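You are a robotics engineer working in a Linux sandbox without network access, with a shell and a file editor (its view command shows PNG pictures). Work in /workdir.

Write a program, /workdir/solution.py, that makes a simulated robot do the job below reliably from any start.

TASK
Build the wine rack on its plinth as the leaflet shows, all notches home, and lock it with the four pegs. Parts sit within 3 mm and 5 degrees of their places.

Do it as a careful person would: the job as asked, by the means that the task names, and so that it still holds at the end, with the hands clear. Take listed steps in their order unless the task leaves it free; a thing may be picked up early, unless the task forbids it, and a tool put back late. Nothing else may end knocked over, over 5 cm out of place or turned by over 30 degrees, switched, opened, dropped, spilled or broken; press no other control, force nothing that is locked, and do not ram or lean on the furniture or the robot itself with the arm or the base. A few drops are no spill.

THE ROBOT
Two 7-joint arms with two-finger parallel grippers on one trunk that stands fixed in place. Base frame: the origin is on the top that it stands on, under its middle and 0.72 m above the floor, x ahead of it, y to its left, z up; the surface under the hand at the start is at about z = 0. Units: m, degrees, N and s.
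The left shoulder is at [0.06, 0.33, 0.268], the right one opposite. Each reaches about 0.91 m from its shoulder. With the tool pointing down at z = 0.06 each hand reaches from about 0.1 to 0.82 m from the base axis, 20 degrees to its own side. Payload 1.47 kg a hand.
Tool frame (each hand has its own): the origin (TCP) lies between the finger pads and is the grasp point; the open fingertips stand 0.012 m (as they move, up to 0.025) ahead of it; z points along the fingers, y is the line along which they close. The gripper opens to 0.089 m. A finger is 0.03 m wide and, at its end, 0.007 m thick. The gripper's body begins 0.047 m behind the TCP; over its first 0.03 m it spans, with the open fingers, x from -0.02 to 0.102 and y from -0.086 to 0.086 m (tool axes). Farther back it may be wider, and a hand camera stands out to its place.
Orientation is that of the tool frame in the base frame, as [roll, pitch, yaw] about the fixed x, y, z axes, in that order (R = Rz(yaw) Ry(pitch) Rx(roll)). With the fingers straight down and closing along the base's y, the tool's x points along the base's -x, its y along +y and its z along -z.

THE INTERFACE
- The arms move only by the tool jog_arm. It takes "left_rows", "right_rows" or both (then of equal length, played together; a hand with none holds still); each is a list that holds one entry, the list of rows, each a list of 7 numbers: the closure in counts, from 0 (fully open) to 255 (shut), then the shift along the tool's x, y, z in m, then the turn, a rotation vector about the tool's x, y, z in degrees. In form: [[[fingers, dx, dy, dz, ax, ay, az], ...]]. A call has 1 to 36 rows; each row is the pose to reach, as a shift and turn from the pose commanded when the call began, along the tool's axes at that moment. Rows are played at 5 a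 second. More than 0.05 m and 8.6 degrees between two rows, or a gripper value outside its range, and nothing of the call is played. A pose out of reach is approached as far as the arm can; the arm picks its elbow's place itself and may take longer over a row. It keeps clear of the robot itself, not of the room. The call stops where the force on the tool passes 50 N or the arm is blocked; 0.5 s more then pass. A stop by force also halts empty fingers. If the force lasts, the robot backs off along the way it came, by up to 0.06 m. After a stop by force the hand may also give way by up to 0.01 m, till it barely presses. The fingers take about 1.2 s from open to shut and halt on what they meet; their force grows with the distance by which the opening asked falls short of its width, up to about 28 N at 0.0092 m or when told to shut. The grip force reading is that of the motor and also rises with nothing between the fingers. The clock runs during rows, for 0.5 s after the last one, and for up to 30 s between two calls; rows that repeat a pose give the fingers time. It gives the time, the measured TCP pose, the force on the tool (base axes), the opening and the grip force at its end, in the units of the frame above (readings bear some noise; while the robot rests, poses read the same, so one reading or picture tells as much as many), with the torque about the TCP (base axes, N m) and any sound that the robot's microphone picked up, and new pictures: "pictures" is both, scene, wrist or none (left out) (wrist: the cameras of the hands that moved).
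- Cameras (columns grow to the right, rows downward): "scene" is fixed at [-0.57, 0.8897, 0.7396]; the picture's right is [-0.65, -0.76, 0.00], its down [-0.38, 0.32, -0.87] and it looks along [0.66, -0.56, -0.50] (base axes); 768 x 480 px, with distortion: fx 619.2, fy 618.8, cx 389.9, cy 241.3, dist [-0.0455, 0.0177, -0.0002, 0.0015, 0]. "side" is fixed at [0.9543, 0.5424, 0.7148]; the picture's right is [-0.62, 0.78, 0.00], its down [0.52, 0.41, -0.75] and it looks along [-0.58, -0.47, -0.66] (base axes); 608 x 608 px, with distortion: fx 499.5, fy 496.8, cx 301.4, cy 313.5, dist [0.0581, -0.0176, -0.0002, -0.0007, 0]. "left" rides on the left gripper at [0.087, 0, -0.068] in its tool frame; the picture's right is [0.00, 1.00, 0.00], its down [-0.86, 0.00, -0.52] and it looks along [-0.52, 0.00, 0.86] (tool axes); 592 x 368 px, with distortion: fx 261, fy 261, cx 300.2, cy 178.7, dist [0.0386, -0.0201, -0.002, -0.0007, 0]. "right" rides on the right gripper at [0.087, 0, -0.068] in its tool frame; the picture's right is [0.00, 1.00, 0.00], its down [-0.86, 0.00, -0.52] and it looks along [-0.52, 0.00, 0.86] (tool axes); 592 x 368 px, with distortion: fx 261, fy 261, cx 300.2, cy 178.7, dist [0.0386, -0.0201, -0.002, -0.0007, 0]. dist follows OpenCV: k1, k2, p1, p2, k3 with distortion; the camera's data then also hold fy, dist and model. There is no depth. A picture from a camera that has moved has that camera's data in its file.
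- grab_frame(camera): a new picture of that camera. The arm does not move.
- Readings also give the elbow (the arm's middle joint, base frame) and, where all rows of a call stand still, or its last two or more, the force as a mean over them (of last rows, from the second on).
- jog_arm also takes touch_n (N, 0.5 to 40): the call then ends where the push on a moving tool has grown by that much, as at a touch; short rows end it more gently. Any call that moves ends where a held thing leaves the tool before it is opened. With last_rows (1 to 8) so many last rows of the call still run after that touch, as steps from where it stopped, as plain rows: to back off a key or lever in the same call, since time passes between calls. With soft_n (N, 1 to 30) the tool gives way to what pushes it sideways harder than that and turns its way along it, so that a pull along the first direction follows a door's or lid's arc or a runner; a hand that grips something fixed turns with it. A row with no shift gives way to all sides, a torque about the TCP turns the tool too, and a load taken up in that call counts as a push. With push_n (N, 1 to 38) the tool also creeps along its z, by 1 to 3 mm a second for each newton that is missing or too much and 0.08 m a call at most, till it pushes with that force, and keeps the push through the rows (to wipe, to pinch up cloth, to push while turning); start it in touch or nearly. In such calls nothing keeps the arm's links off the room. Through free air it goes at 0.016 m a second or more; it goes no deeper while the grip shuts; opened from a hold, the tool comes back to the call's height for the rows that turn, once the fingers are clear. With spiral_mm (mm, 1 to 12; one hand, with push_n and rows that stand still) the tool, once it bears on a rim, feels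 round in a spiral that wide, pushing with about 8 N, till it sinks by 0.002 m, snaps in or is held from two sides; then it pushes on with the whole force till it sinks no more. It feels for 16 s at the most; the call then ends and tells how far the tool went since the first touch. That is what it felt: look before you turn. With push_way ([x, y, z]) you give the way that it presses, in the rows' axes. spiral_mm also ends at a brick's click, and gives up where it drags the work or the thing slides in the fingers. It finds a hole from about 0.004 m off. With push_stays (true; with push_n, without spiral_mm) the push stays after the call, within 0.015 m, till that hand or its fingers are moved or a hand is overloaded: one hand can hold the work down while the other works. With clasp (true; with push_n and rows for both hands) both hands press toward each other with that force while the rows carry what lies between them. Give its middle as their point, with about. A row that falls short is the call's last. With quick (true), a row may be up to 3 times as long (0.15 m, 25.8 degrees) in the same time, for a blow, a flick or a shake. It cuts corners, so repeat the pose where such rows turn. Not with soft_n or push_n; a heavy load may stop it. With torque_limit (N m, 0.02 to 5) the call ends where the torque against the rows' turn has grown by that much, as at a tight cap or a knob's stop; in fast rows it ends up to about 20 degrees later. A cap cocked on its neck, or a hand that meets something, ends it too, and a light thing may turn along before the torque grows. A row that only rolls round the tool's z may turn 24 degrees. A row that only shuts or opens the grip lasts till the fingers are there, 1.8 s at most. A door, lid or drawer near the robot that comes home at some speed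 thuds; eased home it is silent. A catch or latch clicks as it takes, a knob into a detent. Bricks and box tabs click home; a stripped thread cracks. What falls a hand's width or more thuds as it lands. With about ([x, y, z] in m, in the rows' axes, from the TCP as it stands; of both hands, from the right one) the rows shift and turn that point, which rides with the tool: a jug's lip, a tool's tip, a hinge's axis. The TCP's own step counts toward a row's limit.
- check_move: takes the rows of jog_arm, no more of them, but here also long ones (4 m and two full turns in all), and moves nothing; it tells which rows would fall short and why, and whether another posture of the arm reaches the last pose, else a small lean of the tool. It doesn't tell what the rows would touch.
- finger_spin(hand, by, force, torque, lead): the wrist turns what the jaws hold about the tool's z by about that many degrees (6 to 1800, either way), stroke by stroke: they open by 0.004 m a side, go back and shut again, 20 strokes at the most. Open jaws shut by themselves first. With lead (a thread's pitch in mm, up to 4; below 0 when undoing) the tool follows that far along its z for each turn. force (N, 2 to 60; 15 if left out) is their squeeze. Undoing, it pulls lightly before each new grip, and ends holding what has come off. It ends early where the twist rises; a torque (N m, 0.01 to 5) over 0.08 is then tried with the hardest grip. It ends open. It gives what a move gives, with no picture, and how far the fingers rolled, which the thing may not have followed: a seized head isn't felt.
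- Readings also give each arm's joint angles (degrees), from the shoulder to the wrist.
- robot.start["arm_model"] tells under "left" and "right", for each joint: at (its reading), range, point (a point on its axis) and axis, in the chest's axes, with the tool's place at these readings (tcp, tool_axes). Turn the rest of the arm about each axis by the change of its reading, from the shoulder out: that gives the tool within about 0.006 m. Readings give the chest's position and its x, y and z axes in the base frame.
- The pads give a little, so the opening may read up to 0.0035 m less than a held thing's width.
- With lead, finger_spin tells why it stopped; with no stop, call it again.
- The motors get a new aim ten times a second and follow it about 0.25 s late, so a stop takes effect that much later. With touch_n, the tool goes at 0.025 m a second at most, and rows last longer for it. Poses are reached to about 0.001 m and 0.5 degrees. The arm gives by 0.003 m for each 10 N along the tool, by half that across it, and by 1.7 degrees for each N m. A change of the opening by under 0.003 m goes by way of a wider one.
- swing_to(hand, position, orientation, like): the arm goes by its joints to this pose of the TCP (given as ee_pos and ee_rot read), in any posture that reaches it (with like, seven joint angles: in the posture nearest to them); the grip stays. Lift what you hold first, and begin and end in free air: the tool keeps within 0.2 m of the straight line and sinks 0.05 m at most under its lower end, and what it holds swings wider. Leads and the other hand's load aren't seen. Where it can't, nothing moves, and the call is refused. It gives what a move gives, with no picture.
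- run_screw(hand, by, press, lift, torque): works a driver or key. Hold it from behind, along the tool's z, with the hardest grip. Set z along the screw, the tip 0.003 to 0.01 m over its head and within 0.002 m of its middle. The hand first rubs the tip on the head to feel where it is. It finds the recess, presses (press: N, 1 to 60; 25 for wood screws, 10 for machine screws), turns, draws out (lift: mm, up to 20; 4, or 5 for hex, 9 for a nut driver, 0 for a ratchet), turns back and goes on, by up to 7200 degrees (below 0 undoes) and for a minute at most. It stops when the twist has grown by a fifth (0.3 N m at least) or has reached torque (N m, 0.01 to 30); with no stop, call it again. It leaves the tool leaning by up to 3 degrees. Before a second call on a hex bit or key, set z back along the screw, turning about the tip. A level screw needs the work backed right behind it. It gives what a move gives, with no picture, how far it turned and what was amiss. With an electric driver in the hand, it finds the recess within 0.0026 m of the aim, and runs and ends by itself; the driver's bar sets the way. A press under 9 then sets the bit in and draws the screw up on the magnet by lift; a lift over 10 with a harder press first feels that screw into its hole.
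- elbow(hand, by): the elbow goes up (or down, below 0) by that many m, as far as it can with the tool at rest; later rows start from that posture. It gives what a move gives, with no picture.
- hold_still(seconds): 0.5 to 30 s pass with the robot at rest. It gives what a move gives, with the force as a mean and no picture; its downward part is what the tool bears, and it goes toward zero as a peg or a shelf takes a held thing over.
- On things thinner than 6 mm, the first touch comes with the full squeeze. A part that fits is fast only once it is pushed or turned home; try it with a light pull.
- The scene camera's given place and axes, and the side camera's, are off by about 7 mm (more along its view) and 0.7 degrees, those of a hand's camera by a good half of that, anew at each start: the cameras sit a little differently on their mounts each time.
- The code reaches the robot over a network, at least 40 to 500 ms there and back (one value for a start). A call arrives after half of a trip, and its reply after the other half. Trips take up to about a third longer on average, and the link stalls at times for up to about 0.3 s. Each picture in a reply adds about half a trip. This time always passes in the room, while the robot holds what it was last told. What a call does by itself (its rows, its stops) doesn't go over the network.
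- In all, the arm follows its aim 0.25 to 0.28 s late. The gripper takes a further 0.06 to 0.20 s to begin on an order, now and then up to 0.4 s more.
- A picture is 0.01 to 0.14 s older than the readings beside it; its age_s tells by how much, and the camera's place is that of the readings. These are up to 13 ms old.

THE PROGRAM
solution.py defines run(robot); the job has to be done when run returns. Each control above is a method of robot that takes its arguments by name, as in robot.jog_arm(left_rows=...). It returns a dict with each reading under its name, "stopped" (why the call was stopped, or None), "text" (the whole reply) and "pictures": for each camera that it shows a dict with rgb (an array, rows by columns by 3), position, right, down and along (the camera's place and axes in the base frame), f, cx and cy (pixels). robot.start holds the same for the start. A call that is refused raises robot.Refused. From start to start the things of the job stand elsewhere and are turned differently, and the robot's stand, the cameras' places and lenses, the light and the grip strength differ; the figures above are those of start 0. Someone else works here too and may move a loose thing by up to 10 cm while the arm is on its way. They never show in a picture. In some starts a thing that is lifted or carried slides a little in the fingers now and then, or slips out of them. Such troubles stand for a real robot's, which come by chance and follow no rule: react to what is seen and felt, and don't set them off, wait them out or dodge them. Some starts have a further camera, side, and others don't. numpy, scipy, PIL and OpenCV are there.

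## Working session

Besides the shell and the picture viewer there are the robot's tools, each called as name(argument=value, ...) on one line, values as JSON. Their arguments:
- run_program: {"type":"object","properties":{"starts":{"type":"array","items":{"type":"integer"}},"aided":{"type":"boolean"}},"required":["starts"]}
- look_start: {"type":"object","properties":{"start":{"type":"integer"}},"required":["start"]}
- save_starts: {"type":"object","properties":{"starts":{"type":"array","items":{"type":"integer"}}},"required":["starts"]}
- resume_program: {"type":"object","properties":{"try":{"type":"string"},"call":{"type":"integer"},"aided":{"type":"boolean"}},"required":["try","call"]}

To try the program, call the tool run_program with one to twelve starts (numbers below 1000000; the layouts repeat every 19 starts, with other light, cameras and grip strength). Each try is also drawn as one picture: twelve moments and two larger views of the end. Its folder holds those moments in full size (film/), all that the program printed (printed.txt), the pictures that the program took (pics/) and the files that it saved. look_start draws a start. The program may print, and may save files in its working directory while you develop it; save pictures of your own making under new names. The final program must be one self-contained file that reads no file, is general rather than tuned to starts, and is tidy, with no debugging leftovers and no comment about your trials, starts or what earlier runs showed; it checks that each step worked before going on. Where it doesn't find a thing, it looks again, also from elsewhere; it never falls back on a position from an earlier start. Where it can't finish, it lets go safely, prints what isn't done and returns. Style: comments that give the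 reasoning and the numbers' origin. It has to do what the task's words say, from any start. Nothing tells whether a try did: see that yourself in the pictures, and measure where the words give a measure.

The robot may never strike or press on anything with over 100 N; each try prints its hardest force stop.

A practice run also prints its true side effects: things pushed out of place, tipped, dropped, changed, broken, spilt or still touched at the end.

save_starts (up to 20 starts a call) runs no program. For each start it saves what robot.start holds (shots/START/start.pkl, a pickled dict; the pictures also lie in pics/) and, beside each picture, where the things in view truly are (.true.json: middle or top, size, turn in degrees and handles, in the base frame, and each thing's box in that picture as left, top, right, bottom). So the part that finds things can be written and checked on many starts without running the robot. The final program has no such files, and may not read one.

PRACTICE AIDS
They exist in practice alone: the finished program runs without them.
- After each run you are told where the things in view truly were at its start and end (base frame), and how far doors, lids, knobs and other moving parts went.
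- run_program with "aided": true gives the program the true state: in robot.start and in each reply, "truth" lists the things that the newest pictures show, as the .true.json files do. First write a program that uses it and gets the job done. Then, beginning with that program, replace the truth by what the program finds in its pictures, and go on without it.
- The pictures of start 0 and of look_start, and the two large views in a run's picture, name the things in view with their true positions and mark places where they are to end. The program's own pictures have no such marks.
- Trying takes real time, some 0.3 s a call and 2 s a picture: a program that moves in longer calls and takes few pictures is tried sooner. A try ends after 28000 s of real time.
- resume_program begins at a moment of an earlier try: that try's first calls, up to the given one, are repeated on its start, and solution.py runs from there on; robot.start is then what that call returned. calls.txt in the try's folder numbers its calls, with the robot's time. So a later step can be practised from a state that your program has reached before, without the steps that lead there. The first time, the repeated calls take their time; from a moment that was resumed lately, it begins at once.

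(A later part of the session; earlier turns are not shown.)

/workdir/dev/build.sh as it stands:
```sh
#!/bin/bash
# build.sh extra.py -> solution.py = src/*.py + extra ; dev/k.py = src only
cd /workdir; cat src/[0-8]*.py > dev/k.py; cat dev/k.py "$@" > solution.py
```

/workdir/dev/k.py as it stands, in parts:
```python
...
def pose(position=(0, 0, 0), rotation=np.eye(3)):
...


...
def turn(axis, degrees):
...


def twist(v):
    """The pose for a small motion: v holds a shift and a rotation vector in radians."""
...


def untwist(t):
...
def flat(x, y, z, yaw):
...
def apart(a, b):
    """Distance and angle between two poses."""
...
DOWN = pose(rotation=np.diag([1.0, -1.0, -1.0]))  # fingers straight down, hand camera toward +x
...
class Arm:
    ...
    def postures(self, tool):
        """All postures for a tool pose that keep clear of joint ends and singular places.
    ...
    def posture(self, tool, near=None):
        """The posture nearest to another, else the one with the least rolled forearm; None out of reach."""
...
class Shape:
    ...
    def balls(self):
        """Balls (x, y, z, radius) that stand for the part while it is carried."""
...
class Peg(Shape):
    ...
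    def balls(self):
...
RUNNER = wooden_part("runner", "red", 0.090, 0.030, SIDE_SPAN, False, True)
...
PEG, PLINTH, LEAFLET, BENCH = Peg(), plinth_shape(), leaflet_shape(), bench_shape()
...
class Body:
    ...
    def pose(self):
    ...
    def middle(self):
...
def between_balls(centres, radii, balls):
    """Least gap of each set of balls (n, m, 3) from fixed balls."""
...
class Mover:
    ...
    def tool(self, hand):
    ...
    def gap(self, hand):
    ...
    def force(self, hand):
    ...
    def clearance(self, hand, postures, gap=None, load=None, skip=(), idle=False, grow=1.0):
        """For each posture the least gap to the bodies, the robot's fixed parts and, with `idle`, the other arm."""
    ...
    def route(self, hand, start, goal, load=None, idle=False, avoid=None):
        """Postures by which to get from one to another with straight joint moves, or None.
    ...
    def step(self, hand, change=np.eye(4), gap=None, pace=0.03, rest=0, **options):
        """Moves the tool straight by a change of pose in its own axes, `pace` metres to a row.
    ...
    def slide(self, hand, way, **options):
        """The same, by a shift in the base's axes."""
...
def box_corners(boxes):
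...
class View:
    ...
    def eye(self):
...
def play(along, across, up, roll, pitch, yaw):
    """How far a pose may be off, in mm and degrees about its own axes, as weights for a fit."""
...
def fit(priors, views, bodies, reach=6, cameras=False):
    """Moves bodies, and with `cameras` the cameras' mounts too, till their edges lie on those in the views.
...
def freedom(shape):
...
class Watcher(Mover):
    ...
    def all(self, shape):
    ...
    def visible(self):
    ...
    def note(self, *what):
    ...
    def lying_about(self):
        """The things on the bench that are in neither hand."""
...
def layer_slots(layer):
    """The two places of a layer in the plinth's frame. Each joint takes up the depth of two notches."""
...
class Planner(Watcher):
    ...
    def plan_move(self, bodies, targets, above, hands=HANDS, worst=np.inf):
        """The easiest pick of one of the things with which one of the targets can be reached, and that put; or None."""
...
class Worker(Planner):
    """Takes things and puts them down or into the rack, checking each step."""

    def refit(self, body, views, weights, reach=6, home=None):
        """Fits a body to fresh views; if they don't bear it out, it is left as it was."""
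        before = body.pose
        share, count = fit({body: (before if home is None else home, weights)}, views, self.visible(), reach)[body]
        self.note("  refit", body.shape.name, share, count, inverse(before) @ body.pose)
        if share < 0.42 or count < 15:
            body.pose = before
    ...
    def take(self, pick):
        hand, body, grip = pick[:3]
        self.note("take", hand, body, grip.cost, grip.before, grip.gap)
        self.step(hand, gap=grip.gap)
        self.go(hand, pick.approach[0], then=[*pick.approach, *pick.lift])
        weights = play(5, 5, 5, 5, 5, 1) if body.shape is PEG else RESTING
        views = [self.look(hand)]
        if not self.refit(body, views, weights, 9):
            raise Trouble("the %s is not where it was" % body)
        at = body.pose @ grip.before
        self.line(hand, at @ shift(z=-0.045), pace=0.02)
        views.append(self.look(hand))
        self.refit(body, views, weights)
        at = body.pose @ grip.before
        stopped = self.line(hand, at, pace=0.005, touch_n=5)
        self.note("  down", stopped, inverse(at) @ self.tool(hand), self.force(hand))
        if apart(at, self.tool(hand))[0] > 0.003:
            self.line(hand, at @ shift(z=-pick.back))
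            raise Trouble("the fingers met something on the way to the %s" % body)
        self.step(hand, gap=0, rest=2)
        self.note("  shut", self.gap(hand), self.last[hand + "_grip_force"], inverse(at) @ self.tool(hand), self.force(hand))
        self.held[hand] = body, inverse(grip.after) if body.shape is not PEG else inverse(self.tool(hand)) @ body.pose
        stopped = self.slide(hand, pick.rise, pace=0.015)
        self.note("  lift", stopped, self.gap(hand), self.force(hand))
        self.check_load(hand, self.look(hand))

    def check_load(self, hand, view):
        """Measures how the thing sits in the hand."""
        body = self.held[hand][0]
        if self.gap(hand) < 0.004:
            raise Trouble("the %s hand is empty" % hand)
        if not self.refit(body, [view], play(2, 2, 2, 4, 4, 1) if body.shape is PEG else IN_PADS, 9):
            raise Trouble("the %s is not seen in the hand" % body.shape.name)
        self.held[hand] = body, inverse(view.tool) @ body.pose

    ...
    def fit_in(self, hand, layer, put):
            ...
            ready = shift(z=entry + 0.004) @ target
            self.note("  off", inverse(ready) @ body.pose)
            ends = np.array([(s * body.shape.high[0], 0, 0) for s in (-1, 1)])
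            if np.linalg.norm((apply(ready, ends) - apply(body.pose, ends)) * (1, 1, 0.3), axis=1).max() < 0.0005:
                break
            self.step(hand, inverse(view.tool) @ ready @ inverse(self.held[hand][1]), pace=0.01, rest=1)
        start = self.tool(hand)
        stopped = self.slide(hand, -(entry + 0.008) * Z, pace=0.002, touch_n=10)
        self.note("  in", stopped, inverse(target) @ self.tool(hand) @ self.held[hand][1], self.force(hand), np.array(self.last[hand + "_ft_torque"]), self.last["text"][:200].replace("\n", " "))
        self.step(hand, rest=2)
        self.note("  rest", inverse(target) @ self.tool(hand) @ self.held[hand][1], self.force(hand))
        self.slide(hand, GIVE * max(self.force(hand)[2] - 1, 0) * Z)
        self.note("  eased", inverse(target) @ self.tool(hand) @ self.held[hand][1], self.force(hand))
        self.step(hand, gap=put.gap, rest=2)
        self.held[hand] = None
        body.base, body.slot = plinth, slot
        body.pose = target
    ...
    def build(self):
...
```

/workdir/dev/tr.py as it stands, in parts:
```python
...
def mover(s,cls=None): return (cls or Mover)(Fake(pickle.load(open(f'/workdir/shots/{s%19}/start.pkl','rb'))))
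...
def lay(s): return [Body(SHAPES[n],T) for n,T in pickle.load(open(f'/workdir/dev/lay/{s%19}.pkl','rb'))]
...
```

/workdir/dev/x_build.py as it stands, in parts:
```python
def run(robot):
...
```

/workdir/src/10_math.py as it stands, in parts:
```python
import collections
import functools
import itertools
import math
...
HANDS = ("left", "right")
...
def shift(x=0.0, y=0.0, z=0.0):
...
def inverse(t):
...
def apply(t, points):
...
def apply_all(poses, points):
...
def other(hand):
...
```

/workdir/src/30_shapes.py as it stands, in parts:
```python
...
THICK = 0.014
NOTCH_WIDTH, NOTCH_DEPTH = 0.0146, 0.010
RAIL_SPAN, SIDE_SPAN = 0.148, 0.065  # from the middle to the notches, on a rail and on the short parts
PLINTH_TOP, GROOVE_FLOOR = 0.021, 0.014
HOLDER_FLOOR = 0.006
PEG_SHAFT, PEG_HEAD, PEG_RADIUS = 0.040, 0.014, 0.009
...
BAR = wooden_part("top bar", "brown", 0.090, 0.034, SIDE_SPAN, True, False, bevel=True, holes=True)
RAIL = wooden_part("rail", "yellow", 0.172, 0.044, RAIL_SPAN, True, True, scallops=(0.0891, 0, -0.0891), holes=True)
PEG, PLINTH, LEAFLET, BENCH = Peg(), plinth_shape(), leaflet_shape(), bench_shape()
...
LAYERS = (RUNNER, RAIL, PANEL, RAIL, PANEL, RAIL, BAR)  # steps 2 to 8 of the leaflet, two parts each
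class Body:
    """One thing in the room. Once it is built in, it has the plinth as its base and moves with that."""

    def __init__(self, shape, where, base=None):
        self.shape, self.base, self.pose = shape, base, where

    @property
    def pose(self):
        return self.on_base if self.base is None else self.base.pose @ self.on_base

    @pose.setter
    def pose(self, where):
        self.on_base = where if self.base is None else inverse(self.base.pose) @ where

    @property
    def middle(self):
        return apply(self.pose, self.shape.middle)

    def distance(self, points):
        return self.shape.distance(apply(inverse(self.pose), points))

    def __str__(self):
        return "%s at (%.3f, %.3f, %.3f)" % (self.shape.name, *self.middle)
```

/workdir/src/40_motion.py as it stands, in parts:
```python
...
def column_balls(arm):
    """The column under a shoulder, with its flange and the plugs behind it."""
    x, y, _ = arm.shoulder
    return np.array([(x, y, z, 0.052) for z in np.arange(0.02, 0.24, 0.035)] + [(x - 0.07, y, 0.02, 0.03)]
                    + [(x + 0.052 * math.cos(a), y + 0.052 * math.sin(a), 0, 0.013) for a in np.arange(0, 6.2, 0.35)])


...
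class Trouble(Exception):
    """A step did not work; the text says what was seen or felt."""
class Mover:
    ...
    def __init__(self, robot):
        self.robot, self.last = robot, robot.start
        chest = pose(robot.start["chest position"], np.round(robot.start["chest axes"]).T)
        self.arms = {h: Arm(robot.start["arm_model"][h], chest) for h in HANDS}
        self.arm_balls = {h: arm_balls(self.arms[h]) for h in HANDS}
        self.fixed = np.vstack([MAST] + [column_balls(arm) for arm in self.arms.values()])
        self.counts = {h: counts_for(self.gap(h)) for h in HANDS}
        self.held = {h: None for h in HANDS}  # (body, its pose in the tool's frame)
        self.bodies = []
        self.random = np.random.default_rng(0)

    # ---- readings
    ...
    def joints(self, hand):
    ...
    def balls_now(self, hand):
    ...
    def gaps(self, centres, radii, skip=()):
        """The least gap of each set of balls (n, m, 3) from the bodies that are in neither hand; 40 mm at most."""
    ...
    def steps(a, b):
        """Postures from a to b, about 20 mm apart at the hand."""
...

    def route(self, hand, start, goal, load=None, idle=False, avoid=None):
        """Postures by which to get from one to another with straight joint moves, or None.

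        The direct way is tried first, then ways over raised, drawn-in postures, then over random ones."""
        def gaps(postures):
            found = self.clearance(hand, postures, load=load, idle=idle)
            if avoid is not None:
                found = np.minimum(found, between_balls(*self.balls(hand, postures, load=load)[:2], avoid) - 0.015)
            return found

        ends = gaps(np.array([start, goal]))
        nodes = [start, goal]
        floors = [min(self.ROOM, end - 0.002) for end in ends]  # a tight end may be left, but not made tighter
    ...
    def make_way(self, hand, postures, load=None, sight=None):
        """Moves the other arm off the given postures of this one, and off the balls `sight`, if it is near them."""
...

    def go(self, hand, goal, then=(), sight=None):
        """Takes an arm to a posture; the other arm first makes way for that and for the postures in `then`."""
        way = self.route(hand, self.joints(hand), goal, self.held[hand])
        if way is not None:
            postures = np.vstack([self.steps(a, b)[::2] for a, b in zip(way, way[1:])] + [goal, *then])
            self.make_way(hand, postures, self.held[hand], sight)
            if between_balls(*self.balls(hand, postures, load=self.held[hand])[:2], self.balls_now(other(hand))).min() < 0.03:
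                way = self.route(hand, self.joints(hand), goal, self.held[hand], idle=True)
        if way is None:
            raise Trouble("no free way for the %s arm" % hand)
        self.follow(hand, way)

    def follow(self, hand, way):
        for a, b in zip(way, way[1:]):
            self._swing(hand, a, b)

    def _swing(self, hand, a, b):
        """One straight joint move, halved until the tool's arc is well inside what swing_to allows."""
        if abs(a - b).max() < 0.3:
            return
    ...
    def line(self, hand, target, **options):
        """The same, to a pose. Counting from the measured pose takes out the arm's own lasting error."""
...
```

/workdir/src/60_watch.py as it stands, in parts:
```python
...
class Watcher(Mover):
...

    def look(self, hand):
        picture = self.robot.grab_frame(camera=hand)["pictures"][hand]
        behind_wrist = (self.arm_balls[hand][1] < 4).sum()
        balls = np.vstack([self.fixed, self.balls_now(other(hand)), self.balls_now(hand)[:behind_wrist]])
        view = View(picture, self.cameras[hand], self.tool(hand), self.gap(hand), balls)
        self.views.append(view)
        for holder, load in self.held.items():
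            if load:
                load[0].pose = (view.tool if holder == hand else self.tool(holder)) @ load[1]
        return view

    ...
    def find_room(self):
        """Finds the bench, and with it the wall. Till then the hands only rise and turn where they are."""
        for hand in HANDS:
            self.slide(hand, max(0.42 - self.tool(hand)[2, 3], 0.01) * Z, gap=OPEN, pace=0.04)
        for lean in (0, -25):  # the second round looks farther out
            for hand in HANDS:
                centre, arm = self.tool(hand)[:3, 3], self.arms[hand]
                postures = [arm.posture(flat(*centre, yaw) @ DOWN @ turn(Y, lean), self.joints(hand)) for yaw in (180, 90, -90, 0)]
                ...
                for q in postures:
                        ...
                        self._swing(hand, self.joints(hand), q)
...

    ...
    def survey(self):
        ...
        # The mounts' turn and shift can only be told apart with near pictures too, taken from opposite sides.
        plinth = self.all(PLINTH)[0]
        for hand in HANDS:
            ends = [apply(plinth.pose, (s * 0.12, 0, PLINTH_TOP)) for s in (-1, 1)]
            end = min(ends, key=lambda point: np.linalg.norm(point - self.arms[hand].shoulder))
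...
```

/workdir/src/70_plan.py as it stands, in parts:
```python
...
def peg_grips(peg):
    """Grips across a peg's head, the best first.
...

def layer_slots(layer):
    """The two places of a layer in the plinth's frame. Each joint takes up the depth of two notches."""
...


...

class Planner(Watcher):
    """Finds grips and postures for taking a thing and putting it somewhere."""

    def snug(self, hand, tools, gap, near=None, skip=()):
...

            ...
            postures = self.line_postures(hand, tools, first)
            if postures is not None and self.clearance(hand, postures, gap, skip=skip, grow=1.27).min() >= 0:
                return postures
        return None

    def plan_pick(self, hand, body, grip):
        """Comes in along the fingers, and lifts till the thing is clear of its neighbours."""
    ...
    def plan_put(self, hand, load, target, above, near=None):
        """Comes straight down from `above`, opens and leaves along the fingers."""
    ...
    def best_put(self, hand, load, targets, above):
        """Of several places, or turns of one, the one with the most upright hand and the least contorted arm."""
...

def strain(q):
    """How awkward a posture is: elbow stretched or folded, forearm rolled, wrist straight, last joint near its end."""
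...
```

```bash
cd /workdir && cat > /tmp/a.py <<'E'
import sys,time; sys.path.insert(0,'/workdir/dev')
from tr import *
w=mover(0,Worker); w.bodies=lay(0); pl=w.all(PLINTH)[0]
r=[b for b in w.all(RUNNER) if b.middle[0]<0.1][0]
slots=layer_slots(0)
for slot in slots:
    plan=w.plan_move([r],[pl.pose@slot@turn(Z,a) for a in (0,180)],0.05)
    if plan:
        pick,put=plan; print(pick.hand,pick.grip.cost,pick.approach[0].round(),pick.back,w.clearance(pick.hand,pick.approach[0],0.03), put.postures[0].round())
        q0=w.arms['left'].posture(flat(0.4227,0.3934,0.392,90)@DOWN)
        t=time.time(); way=w.route('left',q0,pick.approach[0]); print(way and np.round(way),time.time()-t)
        w.last=dict(w.last); w.last['left_finger_gap']=0.03
        t=time.time(); way=w.route('left',q0,pick.approach[0]); print(way and np.round(way),time.time()-t)
        for q1 in range(-110,111,20):
          print(q1,[round(float(between_balls(*w.balls('right',np.array([q1,lean,0,bend,0,180-lean-bend,0]))[:2],np.c_[w.balls('left',pick.approach[0])[0][0],w.balls('left',pick.approach[0])[1]])[0]),3) for lean, bend in ((-40, 125), (-20, 110), (-55, 120), (-25, 75))],[round(float(w.clearance('right',np.array([q1,lean,0,bend,0,180-lean-bend,0]))[0]),3) for lean, bend in ((-40, 125), (-20, 110), (-55, 120), (-25, 75))])
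E
python3 /tmp/a.py
```

```text
left 2.2 [ 89.   4.   0. 119.   2.  57.  -3.] 0.15 [0.02154449] [ 35.  -6.   0. 148.  -0.  38.  35.]
[[-10. -20.  -0. 110.   0.  90.  80.]
 [ 89.   4.   0. 119.   2.  57.  -3.]] 0.07183170318603516
[[-10. -20.  -0. 110.   0.  90.  80.]
 [ 89.   4.   0. 119.   2.  57.  -3.]] 0.07451057434082031
-110 [-0.034, 0.012, -0.049, 0.009] [0.04, -0.055, 0.04, 0.04]
-90 [-0.056, 0.008, -0.074, 0.003] [0.022, -0.083, 0.04, 0.04]
-70 [-0.025, 0.005, -0.026, 0.005] [0.04, -0.055, 0.04, 0.04]
-50 [0.002, 0.002, -0.006, 0.002] [0.04, 0.024, 0.04, 0.04]
-30 [-0.001, -0.001, -0.001, -0.001] [0.04, 0.04, 0.04, 0.04]
-10 [-0.002, -0.002, -0.002, -0.002] [0.04, 0.04, 0.04, 0.04]
10 [-0.002, -0.002, -0.002, -0.002] [0.04, 0.04, 0.04, 0.04]
30 [-0.0, -0.0, -0.0, -0.0] [0.04, 0.04, 0.04, 0.04]
50 [-0.002, 0.002, -0.002, 0.002] [0.04, 0.04, 0.04, 0.04]
70 [-0.044, -0.006, -0.035, 0.005] [0.04, 0.04, 0.04, 0.04]
90 [-0.053, -0.066, -0.005, 0.009] [0.04, 0.034, 0.04, 0.04]
110 [-0.032, 0.01, -0.03, 0.01] [-0.024, -0.047, 0.04, 0.04]
left 2.2 [ 89.   4.   0. 119.   2.  57.  -3.] 0.15 [0.02154449] [  57.   34.    0.   91.   -0.   55. -123.]
[[-10. -20.  -0. 110.   0.  90.  80.]
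 [ 89.   4.   0. 119.   2.  57.  -3.]] 0.07228827476501465
[[-10. -20.  -0. 110.   0.  90.  80.]
 [ 89.   4.   0. 119.   2.  57.  -3.]] 0.07135844230651855
-110 [-0.034, 0.012, -0.049, 0.009] [0.04, -0.055, 0.04, 0.04]
-90 [-0.056, 0.008, -0.074, 0.003] [0.022, -0.083, 0.04, 0.04]
-70 [-0.025, 0.005, -0.026, 0.005] [0.04, -0.055, 0.04, 0.04]
-50 [0.002, 0.002, -0.006, 0.002] [0.04, 0.024, 0.04, 0.04]
-30 [-0.001, -0.001, -0.001, -0.001] [0.04, 0.04, 0.04, 0.04]
-10 [-0.002, -0.002, -0.002, -0.002] [0.04, 0.04, 0.04, 0.04]
10 [-0.002, -0.002, -0.002, -0.002] [0.04, 0.04, 0.04, 0.04]
30 [-0.0, -0.0, -0.0, -0.0] [0.04, 0.04, 0.04, 0.04]
50 [-0.002, 0.002, -0.002, 0.002] [0.04, 0.04, 0.04, 0.04]
70 [-0.044, -0.006, -0.035, 0.005] [0.04, 0.04, 0.04, 0.04]
90 [-0.053, -0.066, -0.005, 0.009] [0.04, 0.034, 0.04, 0.04]
110 [-0.032, 0.01, -0.03, 0.01] [-0.024, -0.047, 0.04, 0.04]
```

```bash
cd /workdir
python3 - <<'E'
import re
def sub(f,a,b,n=1):
    s=open(f).read(); assert s.count(a)>=1,(f,a); s=s.replace(a,b) if n==0 else s.replace(a,b,n); open(f,'w').write(s)
sub('src/10_math.py','import collections\n','import collections\nimport contextlib\n')
sub('src/30_shapes.py','NOTCH_WIDTH, NOTCH_DEPTH = 0.0146, 0.010','NOTCH_WIDTH, NOTCH_DEPTH = 0.0146, 0.0105')
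sub('src/30_shapes.py','PLINTH_TOP, GROOVE_FLOOR = 0.021, 0.014','PLINTH_TOP, GROOVE_FLOOR = 0.021, 0.013')
f='src/40_motion.py'
sub(f,'''    """The column under a shoulder, with its flange and the plugs behind it."""
    x, y, _ = arm.shoulder
    return np.array([(x, y, z, 0.052) for z in np.arange(0.02, 0.24, 0.035)] + [(x - 0.07, y, 0.02, 0.03)]
''','''    """A shoulder and the column under it, with its flange and the plugs behind it."""
    x, y, _ = arm.shoulder
    return np.array([(x, y, z, 0.052) for z in np.arange(0.02, 0.24, 0.035)] + [(x - 0.07, y, 0.02, 0.03), (*arm.shoulder, 0.07)]
''')
sub(f,'''        self.bodies = []
        self.random''','''        self.bodies = []
        self.shunned = []  # (hand, posture) that were planned for and did not work out
        self.random''')
sub(f,'''    def route(self, hand, start, goal, load=None, idle=False, avoid=None):''','''    def route(self, hand, start, goal, load=None, idle=False):''')
sub(f,'''        def gaps(postures):
            found = self.clearance(hand, postures, load=load, idle=idle)
            if avoid is not None:
                found = np.minimum(found, between_balls(*self.balls(hand, postures, load=load)[:2], avoid) - 0.015)
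            return found

        ends = gaps(np.array([start, goal]))
''','''        gaps = functools.partial(self.clearance, hand, load=load, idle=idle)
        ends = gaps(np.array([start, goal]))
        if ends[1] < 0:
            return None
''')
s=open(f).read(); a=s.index('    def go(self'); b=s.index('    def follow(')
s=s[:a]+'''    def go(self, hand, goal, then=(), sight=None):
        """Takes an arm to a posture; the other arm first makes way for that and for the postures in `then`."""
        load = self.held[hand]
        way = self.route(hand, self.joints(hand), goal, load)
        if way is not None:
            postures = np.vstack([goal, *then] + [self.steps(a, b)[::2] for a, b in zip(way, way[1:])])
            self.make_way(hand, postures, load, sight)
            room = between_balls(*self.balls(hand, postures, load=load)[:2], self.balls_now(other(hand)))
            if room[:len(then) + 1].min() < 0.015:
                way = None
            elif room.min() < 0.03:
                way = self.route(hand, self.joints(hand), goal, load, idle=True)
        self.shunned.append((hand, goal))  # stays on the list unless the arm gets there
        if way is None:
            raise Trouble("no free way for the %s arm" % hand)
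        self.follow(hand, way)
        self.shunned.pop()

'''+s[b:]
s+='''
    def creep(self, hand, target, away, distances, **options):
        """Nears a pose in stages, from the direction `away`.

        Friction in the joints leaves the tool 1 to 2 mm off, to a side that depends on where it came from. On one
        straight course that error stays the same, so each stage can take out what the one before has shown."""
        for distance in distances:
            if self.line(hand, shift(*(away * distance)) @ target, **options):
                break
        return self.last["stopped"]
'''
open(f,'w').write(s)

f='src/70_plan.py'
s=open(f).read(); a=s.index('def layer_slots'); b=s.index('class Planner')
s=s[:a]+'''# `slot` is a part's pose in the plinth's frame. It first meets its seat `entry` above that and is let go at `release`.
Place = collections.namedtuple("Place", "layer shape slot entry release")


def rack_places():
    """All places in the leaflet's order. Each joint takes up the depth of two notches."""
    places, z = [], GROOVE_FLOOR
    for layer, shape in enumerate(LAYERS):
        slots = [flat(0, s * SIDE_SPAN, z, 0) if shape is RAIL else flat(s * RAIL_SPAN, 0, z, 90) for s in (-1, 1)]
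        places += [Place(layer, shape, slot, 2 * NOTCH_DEPTH if layer else PLINTH_TOP - z, 0.0) for slot in slots]
        z += shape.high[2] - 2 * NOTCH_DEPTH
    # A peg is let go 16 mm short of home, when it is through the bar and the pads are still clear of that.
    return places + [Place(len(LAYERS), PEG, bar.slot @ shift(s * SIDE_SPAN, 0, BAR.high[2]), PEG_SHAFT, 0.016)
                     for bar in places[-2:] for s in (-1, 1)]


PLACES = rack_places()
HOVER = 0.028  # over the first touch: the room kept on the way, and a little more
PEG_LYING = shift(z=0.0089) @ turn(Y, 82)  # on the rim of its head and on its tip


'''+s[b:]
s=s.replace('''            if postures is not None and self.clearance(hand, postures, gap, skip=skip, grow=1.27).min() >= 0:
                return postures
''','''            if postures is None or any(h == hand and abs(postures - q).max(1).min() < 12 for h, q in self.shunned):
                continue
            if self.clearance(hand, postures, gap, skip=skip, grow=1.27).min() >= 0:
                return postures
''')
a=s.index('def strain')
s=s[:a].rstrip('\n')+'''

    def spots(self, body, near):
        """Free places on the table for a thing to wait, the handiest first. Each is a list of its turns there."""
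        grid = apply(self.bench.pose, [(x, y, 0) for x in np.arange(-0.6, 0.61, 0.04) for y in np.arange(-0.32, 0.33, 0.04)])
        reach = np.array([np.linalg.norm((grid - arm.shoulder)[:, :2], axis=1) for arm in self.arms.values()])
        awkward = np.maximum(abs(reach - 0.46) - 0.14, 0)  # from 0.32 to 0.60 m a hand can take any turn
        merit = awkward.min(0) + 0.3 * awkward.max(0) + 0.05 * np.linalg.norm(grid - near, axis=1)
        from_rack = self.plinth.distance(grid + 0.01 * Z)
        merit += np.maximum(0.16 - from_rack, 0)  # the finished rack is as tall as the hand and wrist are long
        balls, stance = body.shape.balls, PEG_LYING @ shift(z=0.012) if body.shape is PEG else np.eye(4)
        taken = []
        for point in grid[np.argsort(merit)]:
            if all(np.linalg.norm(point - other_point) > 0.06 for other_point in taken):
                turns = [flat(*point[:2], 0, yaw) @ stance for yaw in range(0, 360, 30)]
                centres = apply_all(turns, balls[:, :3])
                free = self.gaps(centres, balls[:, 3], (body, self.bench)) > 0.03
                free &= between_balls(centres, balls[:, 3], self.fixed) > 0.06
                free &= (abs(apply(inverse(self.bench.pose), centres)[..., :2]) < (0.61, 0.35)).all((1, 2))
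                if free.any():
                    taken.append(point)
                    yield [where for where, ok in zip(turns, free) if ok]

    def plan_wait(self, body, holds, useful):
        """One of some holds (hand, pose in it) and a put on the table at a pose that passes the test `useful`."""
        for turns in itertools.islice(self.spots(body, body.middle), 25):
            tests = 0
            for where in turns:
                for hand, in_hand in holds:
                    target = where
                    if body.shape is PEG:  # it may be rolled at will: the hand is to be as upright as can be
                        target = min((where @ turn(Z, a) for a in range(0, 360, 5)), key=lambda t: (t @ inverse(in_hand))[2, 2])
                    put = self.plan_put(hand, (body, in_hand), shift(z=0.002) @ target, 0.06)
                    if put and strain(put.postures[0]) < 2.5:
                        if useful(Body(body.shape, where)):
                            return hand, in_hand, put
                        tests += 1
                        break
                if tests > 2:
                    break
        return None


'''+s[a:]
open(f,'w').write(s)
sub('src/60_watch.py','''    def look(self, hand):''','''    @property
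    def plinth(self):
        return self.all(PLINTH)[0]

    def look(self, hand):''')
sub('src/60_watch.py','''        plinth = self.all(PLINTH)[0]
        for hand in HANDS:
            ends = [apply(plinth.pose,''','''        for hand in HANDS:
            ends = [apply(self.plinth.pose,''')
E
python3 - <<'E'
import numpy as np,math
# lying peg: tilt and height of origin
best=None
for t in np.arange(78,86,0.25):
    a=math.radians(t); tip=-0.0395*math.cos(a)-0.0024*math.sin(a); sh=-0.030*math.cos(a)-0.0036*math.sin(a); rim=-0.009*math.sin(a)
    print(t,round(tip*1e3,2),round(sh*1e3,2),round(rim*1e3,2))
E
python3 - <<'E'
import sys; sys.path.insert(0,'/workdir/dev')
from tr import *
for s in (0,2,3,5,7,8): print([ (round(b.pose[2,3]*1e3,1), round(math.degrees(math.acos(b.pose[2,2])),1)) for b in lay(s) if b.shape is PEG])
E
```

```text
78.0 -10.56 -9.76 -8.8
78.25 -10.39 -9.63 -8.81
78.5 -10.23 -9.51 -8.82
78.75 -10.06 -9.38 -8.83
79.0 -9.89 -9.26 -8.83
79.25 -9.73 -9.13 -8.84
79.5 -9.56 -9.01 -8.85
79.75 -9.39 -8.88 -8.86
80.0 -9.22 -8.75 -8.86
80.25 -9.05 -8.63 -8.87
80.5 -8.89 -8.5 -8.88
80.75 -8.72 -8.38 -8.88
81.0 -8.55 -8.25 -8.89
81.25 -8.38 -8.12 -8.9
81.5 -8.21 -7.99 -8.9
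81.75 -8.04 -7.87 -8.91
82.0 -7.87 -7.74 -8.91
82.25 -7.7 -7.61 -8.92
82.5 -7.54 -7.48 -8.92
82.75 -7.37 -7.36 -8.93
83.0 -7.2 -7.23 -8.93
83.25 -7.03 -7.1 -8.94
83.5 -6.86 -6.97 -8.94
83.75 -6.69 -6.84 -8.95
84.0 -6.52 -6.72 -8.95
84.25 -6.35 -6.59 -8.95
84.5 -6.17 -6.46 -8.96
84.75 -6.0 -6.33 -8.96
85.0 -5.83 -6.2 -8.97
85.25 -5.66 -6.07 -8.97
85.5 -5.49 -5.94 -8.97
85.75 -5.32 -5.81 -8.98
[(np.float64(9.1), 83.2), (np.float64(8.3), 85.1), (np.float64(8.9), 83.4), (np.float64(8.2), 81.3)]
[(np.float64(8.7), 83.2), (np.float64(8.1), 84.7), (np.float64(8.7), 84.1), (np.float64(8.3), 85.1)]
[(np.float64(7.9), 87.1), (np.float64(8.9), 82.8), (np.float64(9.0), 84.5), (np.float64(9.3), 83.0)]
[(np.float64(8.4), 84.2), (np.float64(8.3), 82.2), (np.float64(7.6), 85.6), (np.float64(9.3), 81.0)]
[(np.float64(8.3), 85.7), (np.float64(7.8), 83.8), (np.float64(7.9), 87.0), (np.float64(6.9), 86.4)]
[(np.float64(7.7), 84.1), (np.float64(8.9), 85.5), (np.float64(8.3), 83.0), (np.float64(8.6), 83.5)]
```

```bash
cd /workdir && sed -i 's/PEG_LYING @ shift(z=0.012) if body.shape is PEG/PEG_LYING if body.shape is PEG/; s/turn(Y, 82)  # on the rim/turn(Y, 82.5)  # on the rim/' src/70_plan.py && cat > src/80_work.py <<'E'


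# ---------------------------------------------------------------- taking and putting

GIVE = 0.0003  # m by which the arm gives for each newton
RESTING = play(10, 10, 0.7, 0.5, 0.3, 4)  # a part whose height and lean are known, seen once more
IN_PADS = play(4, 0.7, 3, 1.2, 4, 0.7)  # the pads fix a part across its thickness, but it may slide between them
SHIFTED = play(1.5, 1.5, 0.2, 0.1, 0.1, 0.5)  # the plinth, which is loose


def spread(shape, a, b):
    """How far the corners of a thing are apart between two of its poses."""
    corners = box_corners(shape.bounds[None])[0] * ((0, 0, 1) if shape is PEG else 1)
    return np.linalg.norm(apply(a, corners) - apply(b, corners), axis=1).max()


class Worker(Planner):
    """Takes things and puts them down or into the rack, checking each step."""

    def measure(self, body, views, weights, reach=6):
        """The pose that fresh views give for a body, or None if they don't show it near where it should be."""
        before = body.pose
        share, count = fit({body: (before, weights)}, views, self.visible(), reach)[body]
        found, body.pose = body.pose, before
        self.note("  measure", body.shape.name, share, count, inverse(before) @ found)
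        return found if share >= 0.42 and count >= 15 else None

    def take(self, pick):
        hand, body, grip = pick[:3]
        self.note("take", hand, body, grip.cost, grip.before, grip.gap)
        if abs(self.gap(hand) - grip.gap) > 0.002:
            self.step(hand, gap=grip.gap)
        self.go(hand, pick.approach[0], then=[*pick.approach, *pick.lift])
        self.views = []
        for back in (0.05, 0.018):
            self.look(hand)
            found = self.measure(body, self.views, play(5, 5, 5, 5, 5, 1) if body.shape is PEG else RESTING, 9)
            if found is None:
                raise Trouble("the %s is not where it was" % body)
            body.pose = found
            at = body.pose @ grip.before
            self.line(hand, at @ shift(z=-back), **({"pace": 0.015} if back > 0.04 else {"pace": 0.005, "touch_n": 5}))
        if not self.last["stopped"]:
            self.line(hand, at, pace=0.004, touch_n=5)
        miss = untwist(inverse(at) @ self.tool(hand))
        self.note("  down", self.last["stopped"], twist(miss), self.force(hand))
        if np.linalg.norm(miss[:3]) > 0.003:
            self.line(hand, at @ shift(z=-pick.back))
            raise Trouble("the fingers met something on the way to the %s" % body)
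        self.step(hand, gap=0, rest=1)
        miss = untwist(inverse(at) @ self.tool(hand))
        self.note("  shut", self.gap(hand), self.last[hand + "_grip_force"], twist(miss), self.force(hand))
        # The pads bring the thing into their middle plane; within that plane it stays where it was.
        self.held[hand] = body, inverse(grip.after @ twist(miss * (1, 0, 1, 0, 1, 0)))
        self.slide(hand, pick.rise, pace=0.015)
        self.note("  lift", self.last["stopped"], self.gap(hand), self.force(hand))
        self.views = []
        self.check_load(hand, self.look(hand))

    def check_load(self, hand, view):
        """Makes sure that the thing is in the hand, and measures it anew if it has slid."""
        body = self.held[hand][0]
        if self.gap(hand) < 0.004:
            raise Trouble("the %s hand is empty" % hand)
        found = self.measure(body, [view], play(2, 2, 2, 4, 4, 1) if body.shape is PEG else IN_PADS, 9)
        if found is None:
            raise Trouble("the %s is not seen in the hand" % body.shape.name)
        if body.shape is PEG or spread(body.shape, found, body.pose) > 0.005:
            self.held[hand] = body, inverse(view.tool) @ found

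    def check_rack(self, view):
        found = self.measure(self.plinth, [view], SHIFTED)

    def release(self, hand, gap):
        body, in_hand = self.held[hand]
        body.pose = self.tool(hand) @ in_hand
        self.step(hand, gap=gap, rest=1)
        self.held[hand] = None
        self.step(hand, shift(z=-0.06), pace=0.015)
        self.views = []

    def height(self, hand, seat):
        return (self.tool(hand) @ self.held[hand][1])[2, 3] - seat[2, 3]

    def sink(self, hand, seat):
        """Lowers what the hand holds till it bears on something, and tells how high over its seat that is."""
        stopped = self.slide(hand, -(self.height(hand, seat) + 0.005) * Z, pace=0.002, touch_n=8)
        self.note("  sink", bool(stopped), inverse(seat) @ self.tool(hand) @ self.held[hand][1], self.force(hand), np.array(self.last[hand + "_ft_torque"]))
        return self.height(hand, seat)

    def press_home(self, hand, seat):
        for _ in range(3):
            if self.sink(hand, seat) < 0.003:
                return
            down = (self.tool(hand)[:3, :3].T @ -Z).tolist()
            self.step(hand, rest=2, push_n=10, spiral_mm=4, push_way=down)
            self.note("  spiral", self.last["text"].split("clock")[0][:300], self.last["stopped"], inverse(seat) @ self.tool(hand) @ self.held[hand][1], self.force(hand))
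        if self.sink(hand, seat) > 0.003:
            raise Trouble("does not go in")

    def fit_in(self, hand, place, put):
        body = self.held[hand][0]
        slot = inverse(self.plinth.pose) @ put.target
        self.note("fit", hand, place.shape.name, slot, put.postures[0])
        self.go(hand, put.postures[0], then=put.postures)
        view = self.look(hand)
        self.check_load(hand, view)
        self.check_rack(view)
        seat = self.plinth.pose @ slot
        for height in (0.015, 0.007, 0.002):
            self.creep(hand, seat @ inverse(self.held[hand][1]), Z, [place.entry - place.release + height], pace=0.006)
            self.note("  creep", inverse(seat) @ self.tool(hand) @ self.held[hand][1])
        self.press_home(hand, seat)
        self.release(hand, put.gap)
        body.base, body.on_base = self.plinth, shift(z=-place.release) @ slot
        self.built[PLACES.index(place)] = body
        view = self.look(hand)
        self.measure(body, [view], play(2, 2, 8, 2, 3, 1), 9)
        self.check_rack(view)

    def set_down(self, hand, put):
        body = self.held[hand][0]
        self.note("set down", hand, body.shape.name, put.target)
        self.go(hand, put.postures[0], then=put.postures)
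        self.check_load(hand, self.look(hand))
        self.creep(hand, put.target @ inverse(self.held[hand][1]), Z, (0.015,), pace=0.015)
        self.creep(hand, put.target @ inverse(self.held[hand][1]), Z, (-0.002,), pace=0.003, touch_n=3)
        self.note("  down", self.last["stopped"], inverse(put.target) @ self.tool(hand) @ self.held[hand][1], self.force(hand))
        self.release(hand, put.gap)
        found = self.measure(body, [self.look(hand)], freedom(body.shape), 9)
        if found is None:
            raise Trouble("the %s is not where it was put" % body)
        body.pose = found
E
sed -i 's/^Place = collections.namedtuple("Place", "layer shape slot entry release")/Place = collections.namedtuple("Place", "number layer shape slot entry release")/' src/70_plan.py
python3 - <<'E'
f='/workdir/src/70_plan.py'
s=open(f).read()
s=s.replace('''        places += [Place(layer, shape, slot, 2 * NOTCH_DEPTH if layer else PLINTH_TOP - z, 0.0) for slot in slots]''','''        places += [(layer, shape, slot, 2 * NOTCH_DEPTH if layer else PLINTH_TOP - z, 0.0) for slot in slots]''')
s=s.replace('''    return places + [Place(len(LAYERS), PEG, bar.slot @ shift(s * SIDE_SPAN, 0, BAR.high[2]), PEG_SHAFT, 0.016)
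                     for bar in places[-2:] for s in (-1, 1)]
''','''    places += [(len(LAYERS), PEG, slot @ shift(s * SIDE_SPAN, 0, BAR.high[2]), PEG_SHAFT, 0.016) for slot in slots for s in (-1, 1)]
    return [Place(number, *place) for number, place in enumerate(places)]
''')
open(f,'w').write(s)
f='/workdir/src/80_work.py'
s=open(f).read()
s=s.replace('self.built[PLACES.index(place)] = body','self.built[place.number] = body')
open(f,'w').write(s)
E
cat > src/85_build.py <<'E'


# ---------------------------------------------------------------- the job

class Builder(Worker):
    """Works through the leaflet one step at a time, each chosen from how things stand."""

    def __init__(self, robot):
        super().__init__(robot)
        self.built = {}  # number of a place: the body in it
        self.peg_spots = []  # where a peg can still be taken when the rack stands

    def open_places(self):
        """The empty places of the lowest layer that has any."""
        empty = [place for place in PLACES if place.number not in self.built]
        return [place for place in empty if place.layer == empty[0].layer]

    def loose(self, shape):
        return [body for body in self.lying_about() if body.shape is shape and body.base is None]

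    def targets(self, places):
        """The poses in which a part may be let go at some places, and from how high it comes."""
        turns = range(0, 360, 30) if places[0].shape is PEG else (0, 180)
        poses = [shift(z=p.release) @ self.plinth.pose @ p.slot @ turn(Z, a) for p in places for a in turns]
        return poses, places[0].entry - places[0].release + HOVER

    @contextlib.contextmanager
    def finished(self):
        """Plans in the room as it will be when only the pegs are left."""
        bodies = self.bodies
        self.bodies = [b for b in bodies if b.shape not in LAYERS]
        self.bodies += [Body(p.shape, self.plinth.pose @ p.slot, self.plinth) for p in PLACES if p.shape is not PEG]
        try:
            yield
        finally:
            self.bodies = bodies

    def useful(self, body):
        """Whether a thing that waits at this pose can be brought to its place with an easy grip."""
        places = [p for p in PLACES if p.shape is body.shape and p.number not in self.built]
        places = [p for p in places if p.layer == places[0].layer]
        with self.finished() if body.shape is PEG else contextlib.nullcontext():
            self.bodies.append(body)
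            plan = self.plan_move([body], *self.targets(places), worst=EASY_GRIP)
            self.bodies.remove(body)
        return plan is not None

    def plan_relay(self, bodies):
        """A pick with which one of the things can be put where it is easier to get, or None."""
        for body in bodies:
            picks = []
            for hand, _, grip in self.picks([body]):
                if all(p.hand != hand or apart(p.grip.before, grip.before)[1] > 25 for p in picks):
                    picks += filter(None, [self.plan_pick(hand, body, grip)])
                    if len(picks) > 4:
                        break
            holds = [(pick.hand, inverse(pick.grip.after)) for pick in picks]
            wait = holds and self.plan_wait(body, holds, self.useful)
            if wait:
                return next(pick for pick, hold in zip(picks, holds) if hold[1] is wait[1])
        return None

    def walled_in(self):
        """The pegs that the finished rack would keep the hands from."""
        pegs = []
        with self.finished():
            for peg in self.loose(PEG):
                if not any(apart(peg.pose, spot)[0] < 0.003 for spot in self.peg_spots):
                    if any(self.plan_pick(*option) for option in self.picks([peg]) if option[2].cost < FAIR_GRIP):
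                        self.peg_spots.append(peg.pose)
                    else:
                        pegs.append(peg)
        return pegs

    def deliver(self, hand):
        """Builds in what a hand holds or, if that can't be done now or with this grip, puts it down."""
        (body, in_hand), places = self.held[hand], self.open_places()
        put = body.shape is places[0].shape and self.best_put(hand, self.held[hand], *self.targets(places))
        if put:
            place = min(places, key=lambda p: apart(self.plinth.pose @ p.slot, put.target)[0])
            return self.fit_in(hand, place, put)
        wait = self.plan_wait(body, [(hand, in_hand)], self.useful) or self.plan_wait(body, [(hand, in_hand)], bool)
        if wait is None:
            raise Trouble("no place to put the %s down" % body.shape.name)
        return self.set_down(hand, wait[2])

    def advance(self):
        for hand in HANDS:
            if self.held[hand]:
                return self.deliver(hand)
        places = self.open_places()
        pick = places[0].shape is not PEG and self.plan_relay(self.walled_in())
        if not pick:
            bodies = self.loose(places[0].shape)
            plan = self.plan_move(bodies, *self.targets(places), worst=FAIR_GRIP if places[0].shape is PEG else np.inf)
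            pick = plan[0] if plan else self.plan_relay(bodies)
        if not pick:
            raise Trouble("no way to bring a %s to its place" % places[0].shape.name)
        return self.take(pick)
E
sed -i 's/^PAD = 0.015  # half a finger.s width/&\nEASY_GRIP, FAIR_GRIP = 4.5, 7.5  # costs of grips; all askew ones cost more than fair/' src/70_plan.py
python3 - <<'E'
import sys; sys.path.insert(0,'/workdir/dev')
import subprocess; subprocess.run(['/workdir/dev/build.sh'])
from tr import *
b=[x for x in lay(0) if x.shape is PEG][0]
G=peg_grips(b); print(len(G))
import collections
seen={}
for g in G:
    T=b.pose@g.before; ax=b.pose[:3,2]
    key=(round(math.degrees(math.asin(abs(T[:3,1]@ax)))/12)*12, round(math.degrees(math.asin(T[:3,2]@ax))/12)*12)
    seen.setdefault(key,round(g.cost,1))
print(sorted(seen.items()))
E
```

```text
1512
[((0, -60), 5.8), ((0, -48), 3.8), ((0, -36), 2.1), ((0, -24), 0.8), ((0, -12), 0.1), ((0, 0), 0.8), ((0, 12), 2.1), ((0, 24), 3.8), ((0, 36), 5.8), ((12, -60), np.float64(14.5)), ((12, -48), 11.8), ((12, -36), 8.1), ((12, -24), 6.8), ((12, -12), 6.1), ((12, 0), 6.8), ((12, 12), 8.1), ((12, 24), 9.8), ((12, 36), 11.8), ((12, 48), np.float64(21.1)), ((24, -60), np.float64(22.5)), ((24, -48), 13.8), ((24, -36), 11.8), ((24, -24), 10.1), ((24, -12), 8.0), ((24, 0), 8.8), ((24, 12), 10.1), ((24, 24), 11.8), ((24, 36), 13.8), ((36, -48), 15.8), ((36, -36), 13.7), ((36, -24), 12.1), ((36, -12), 10.0), ((36, 0), 10.7), ((36, 12), 12.1), ((36, 24), 13.7), ((36, 36), 15.8), ((48, -48), np.float64(26.3)), ((48, -36), 17.7), ((48, -24), 14.0), ((48, -12), 12.0), ((48, 0), 12.7), ((48, 12), 14.0), ((48, 24), 17.7), ((48, 36), np.float64(27.0))]
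```

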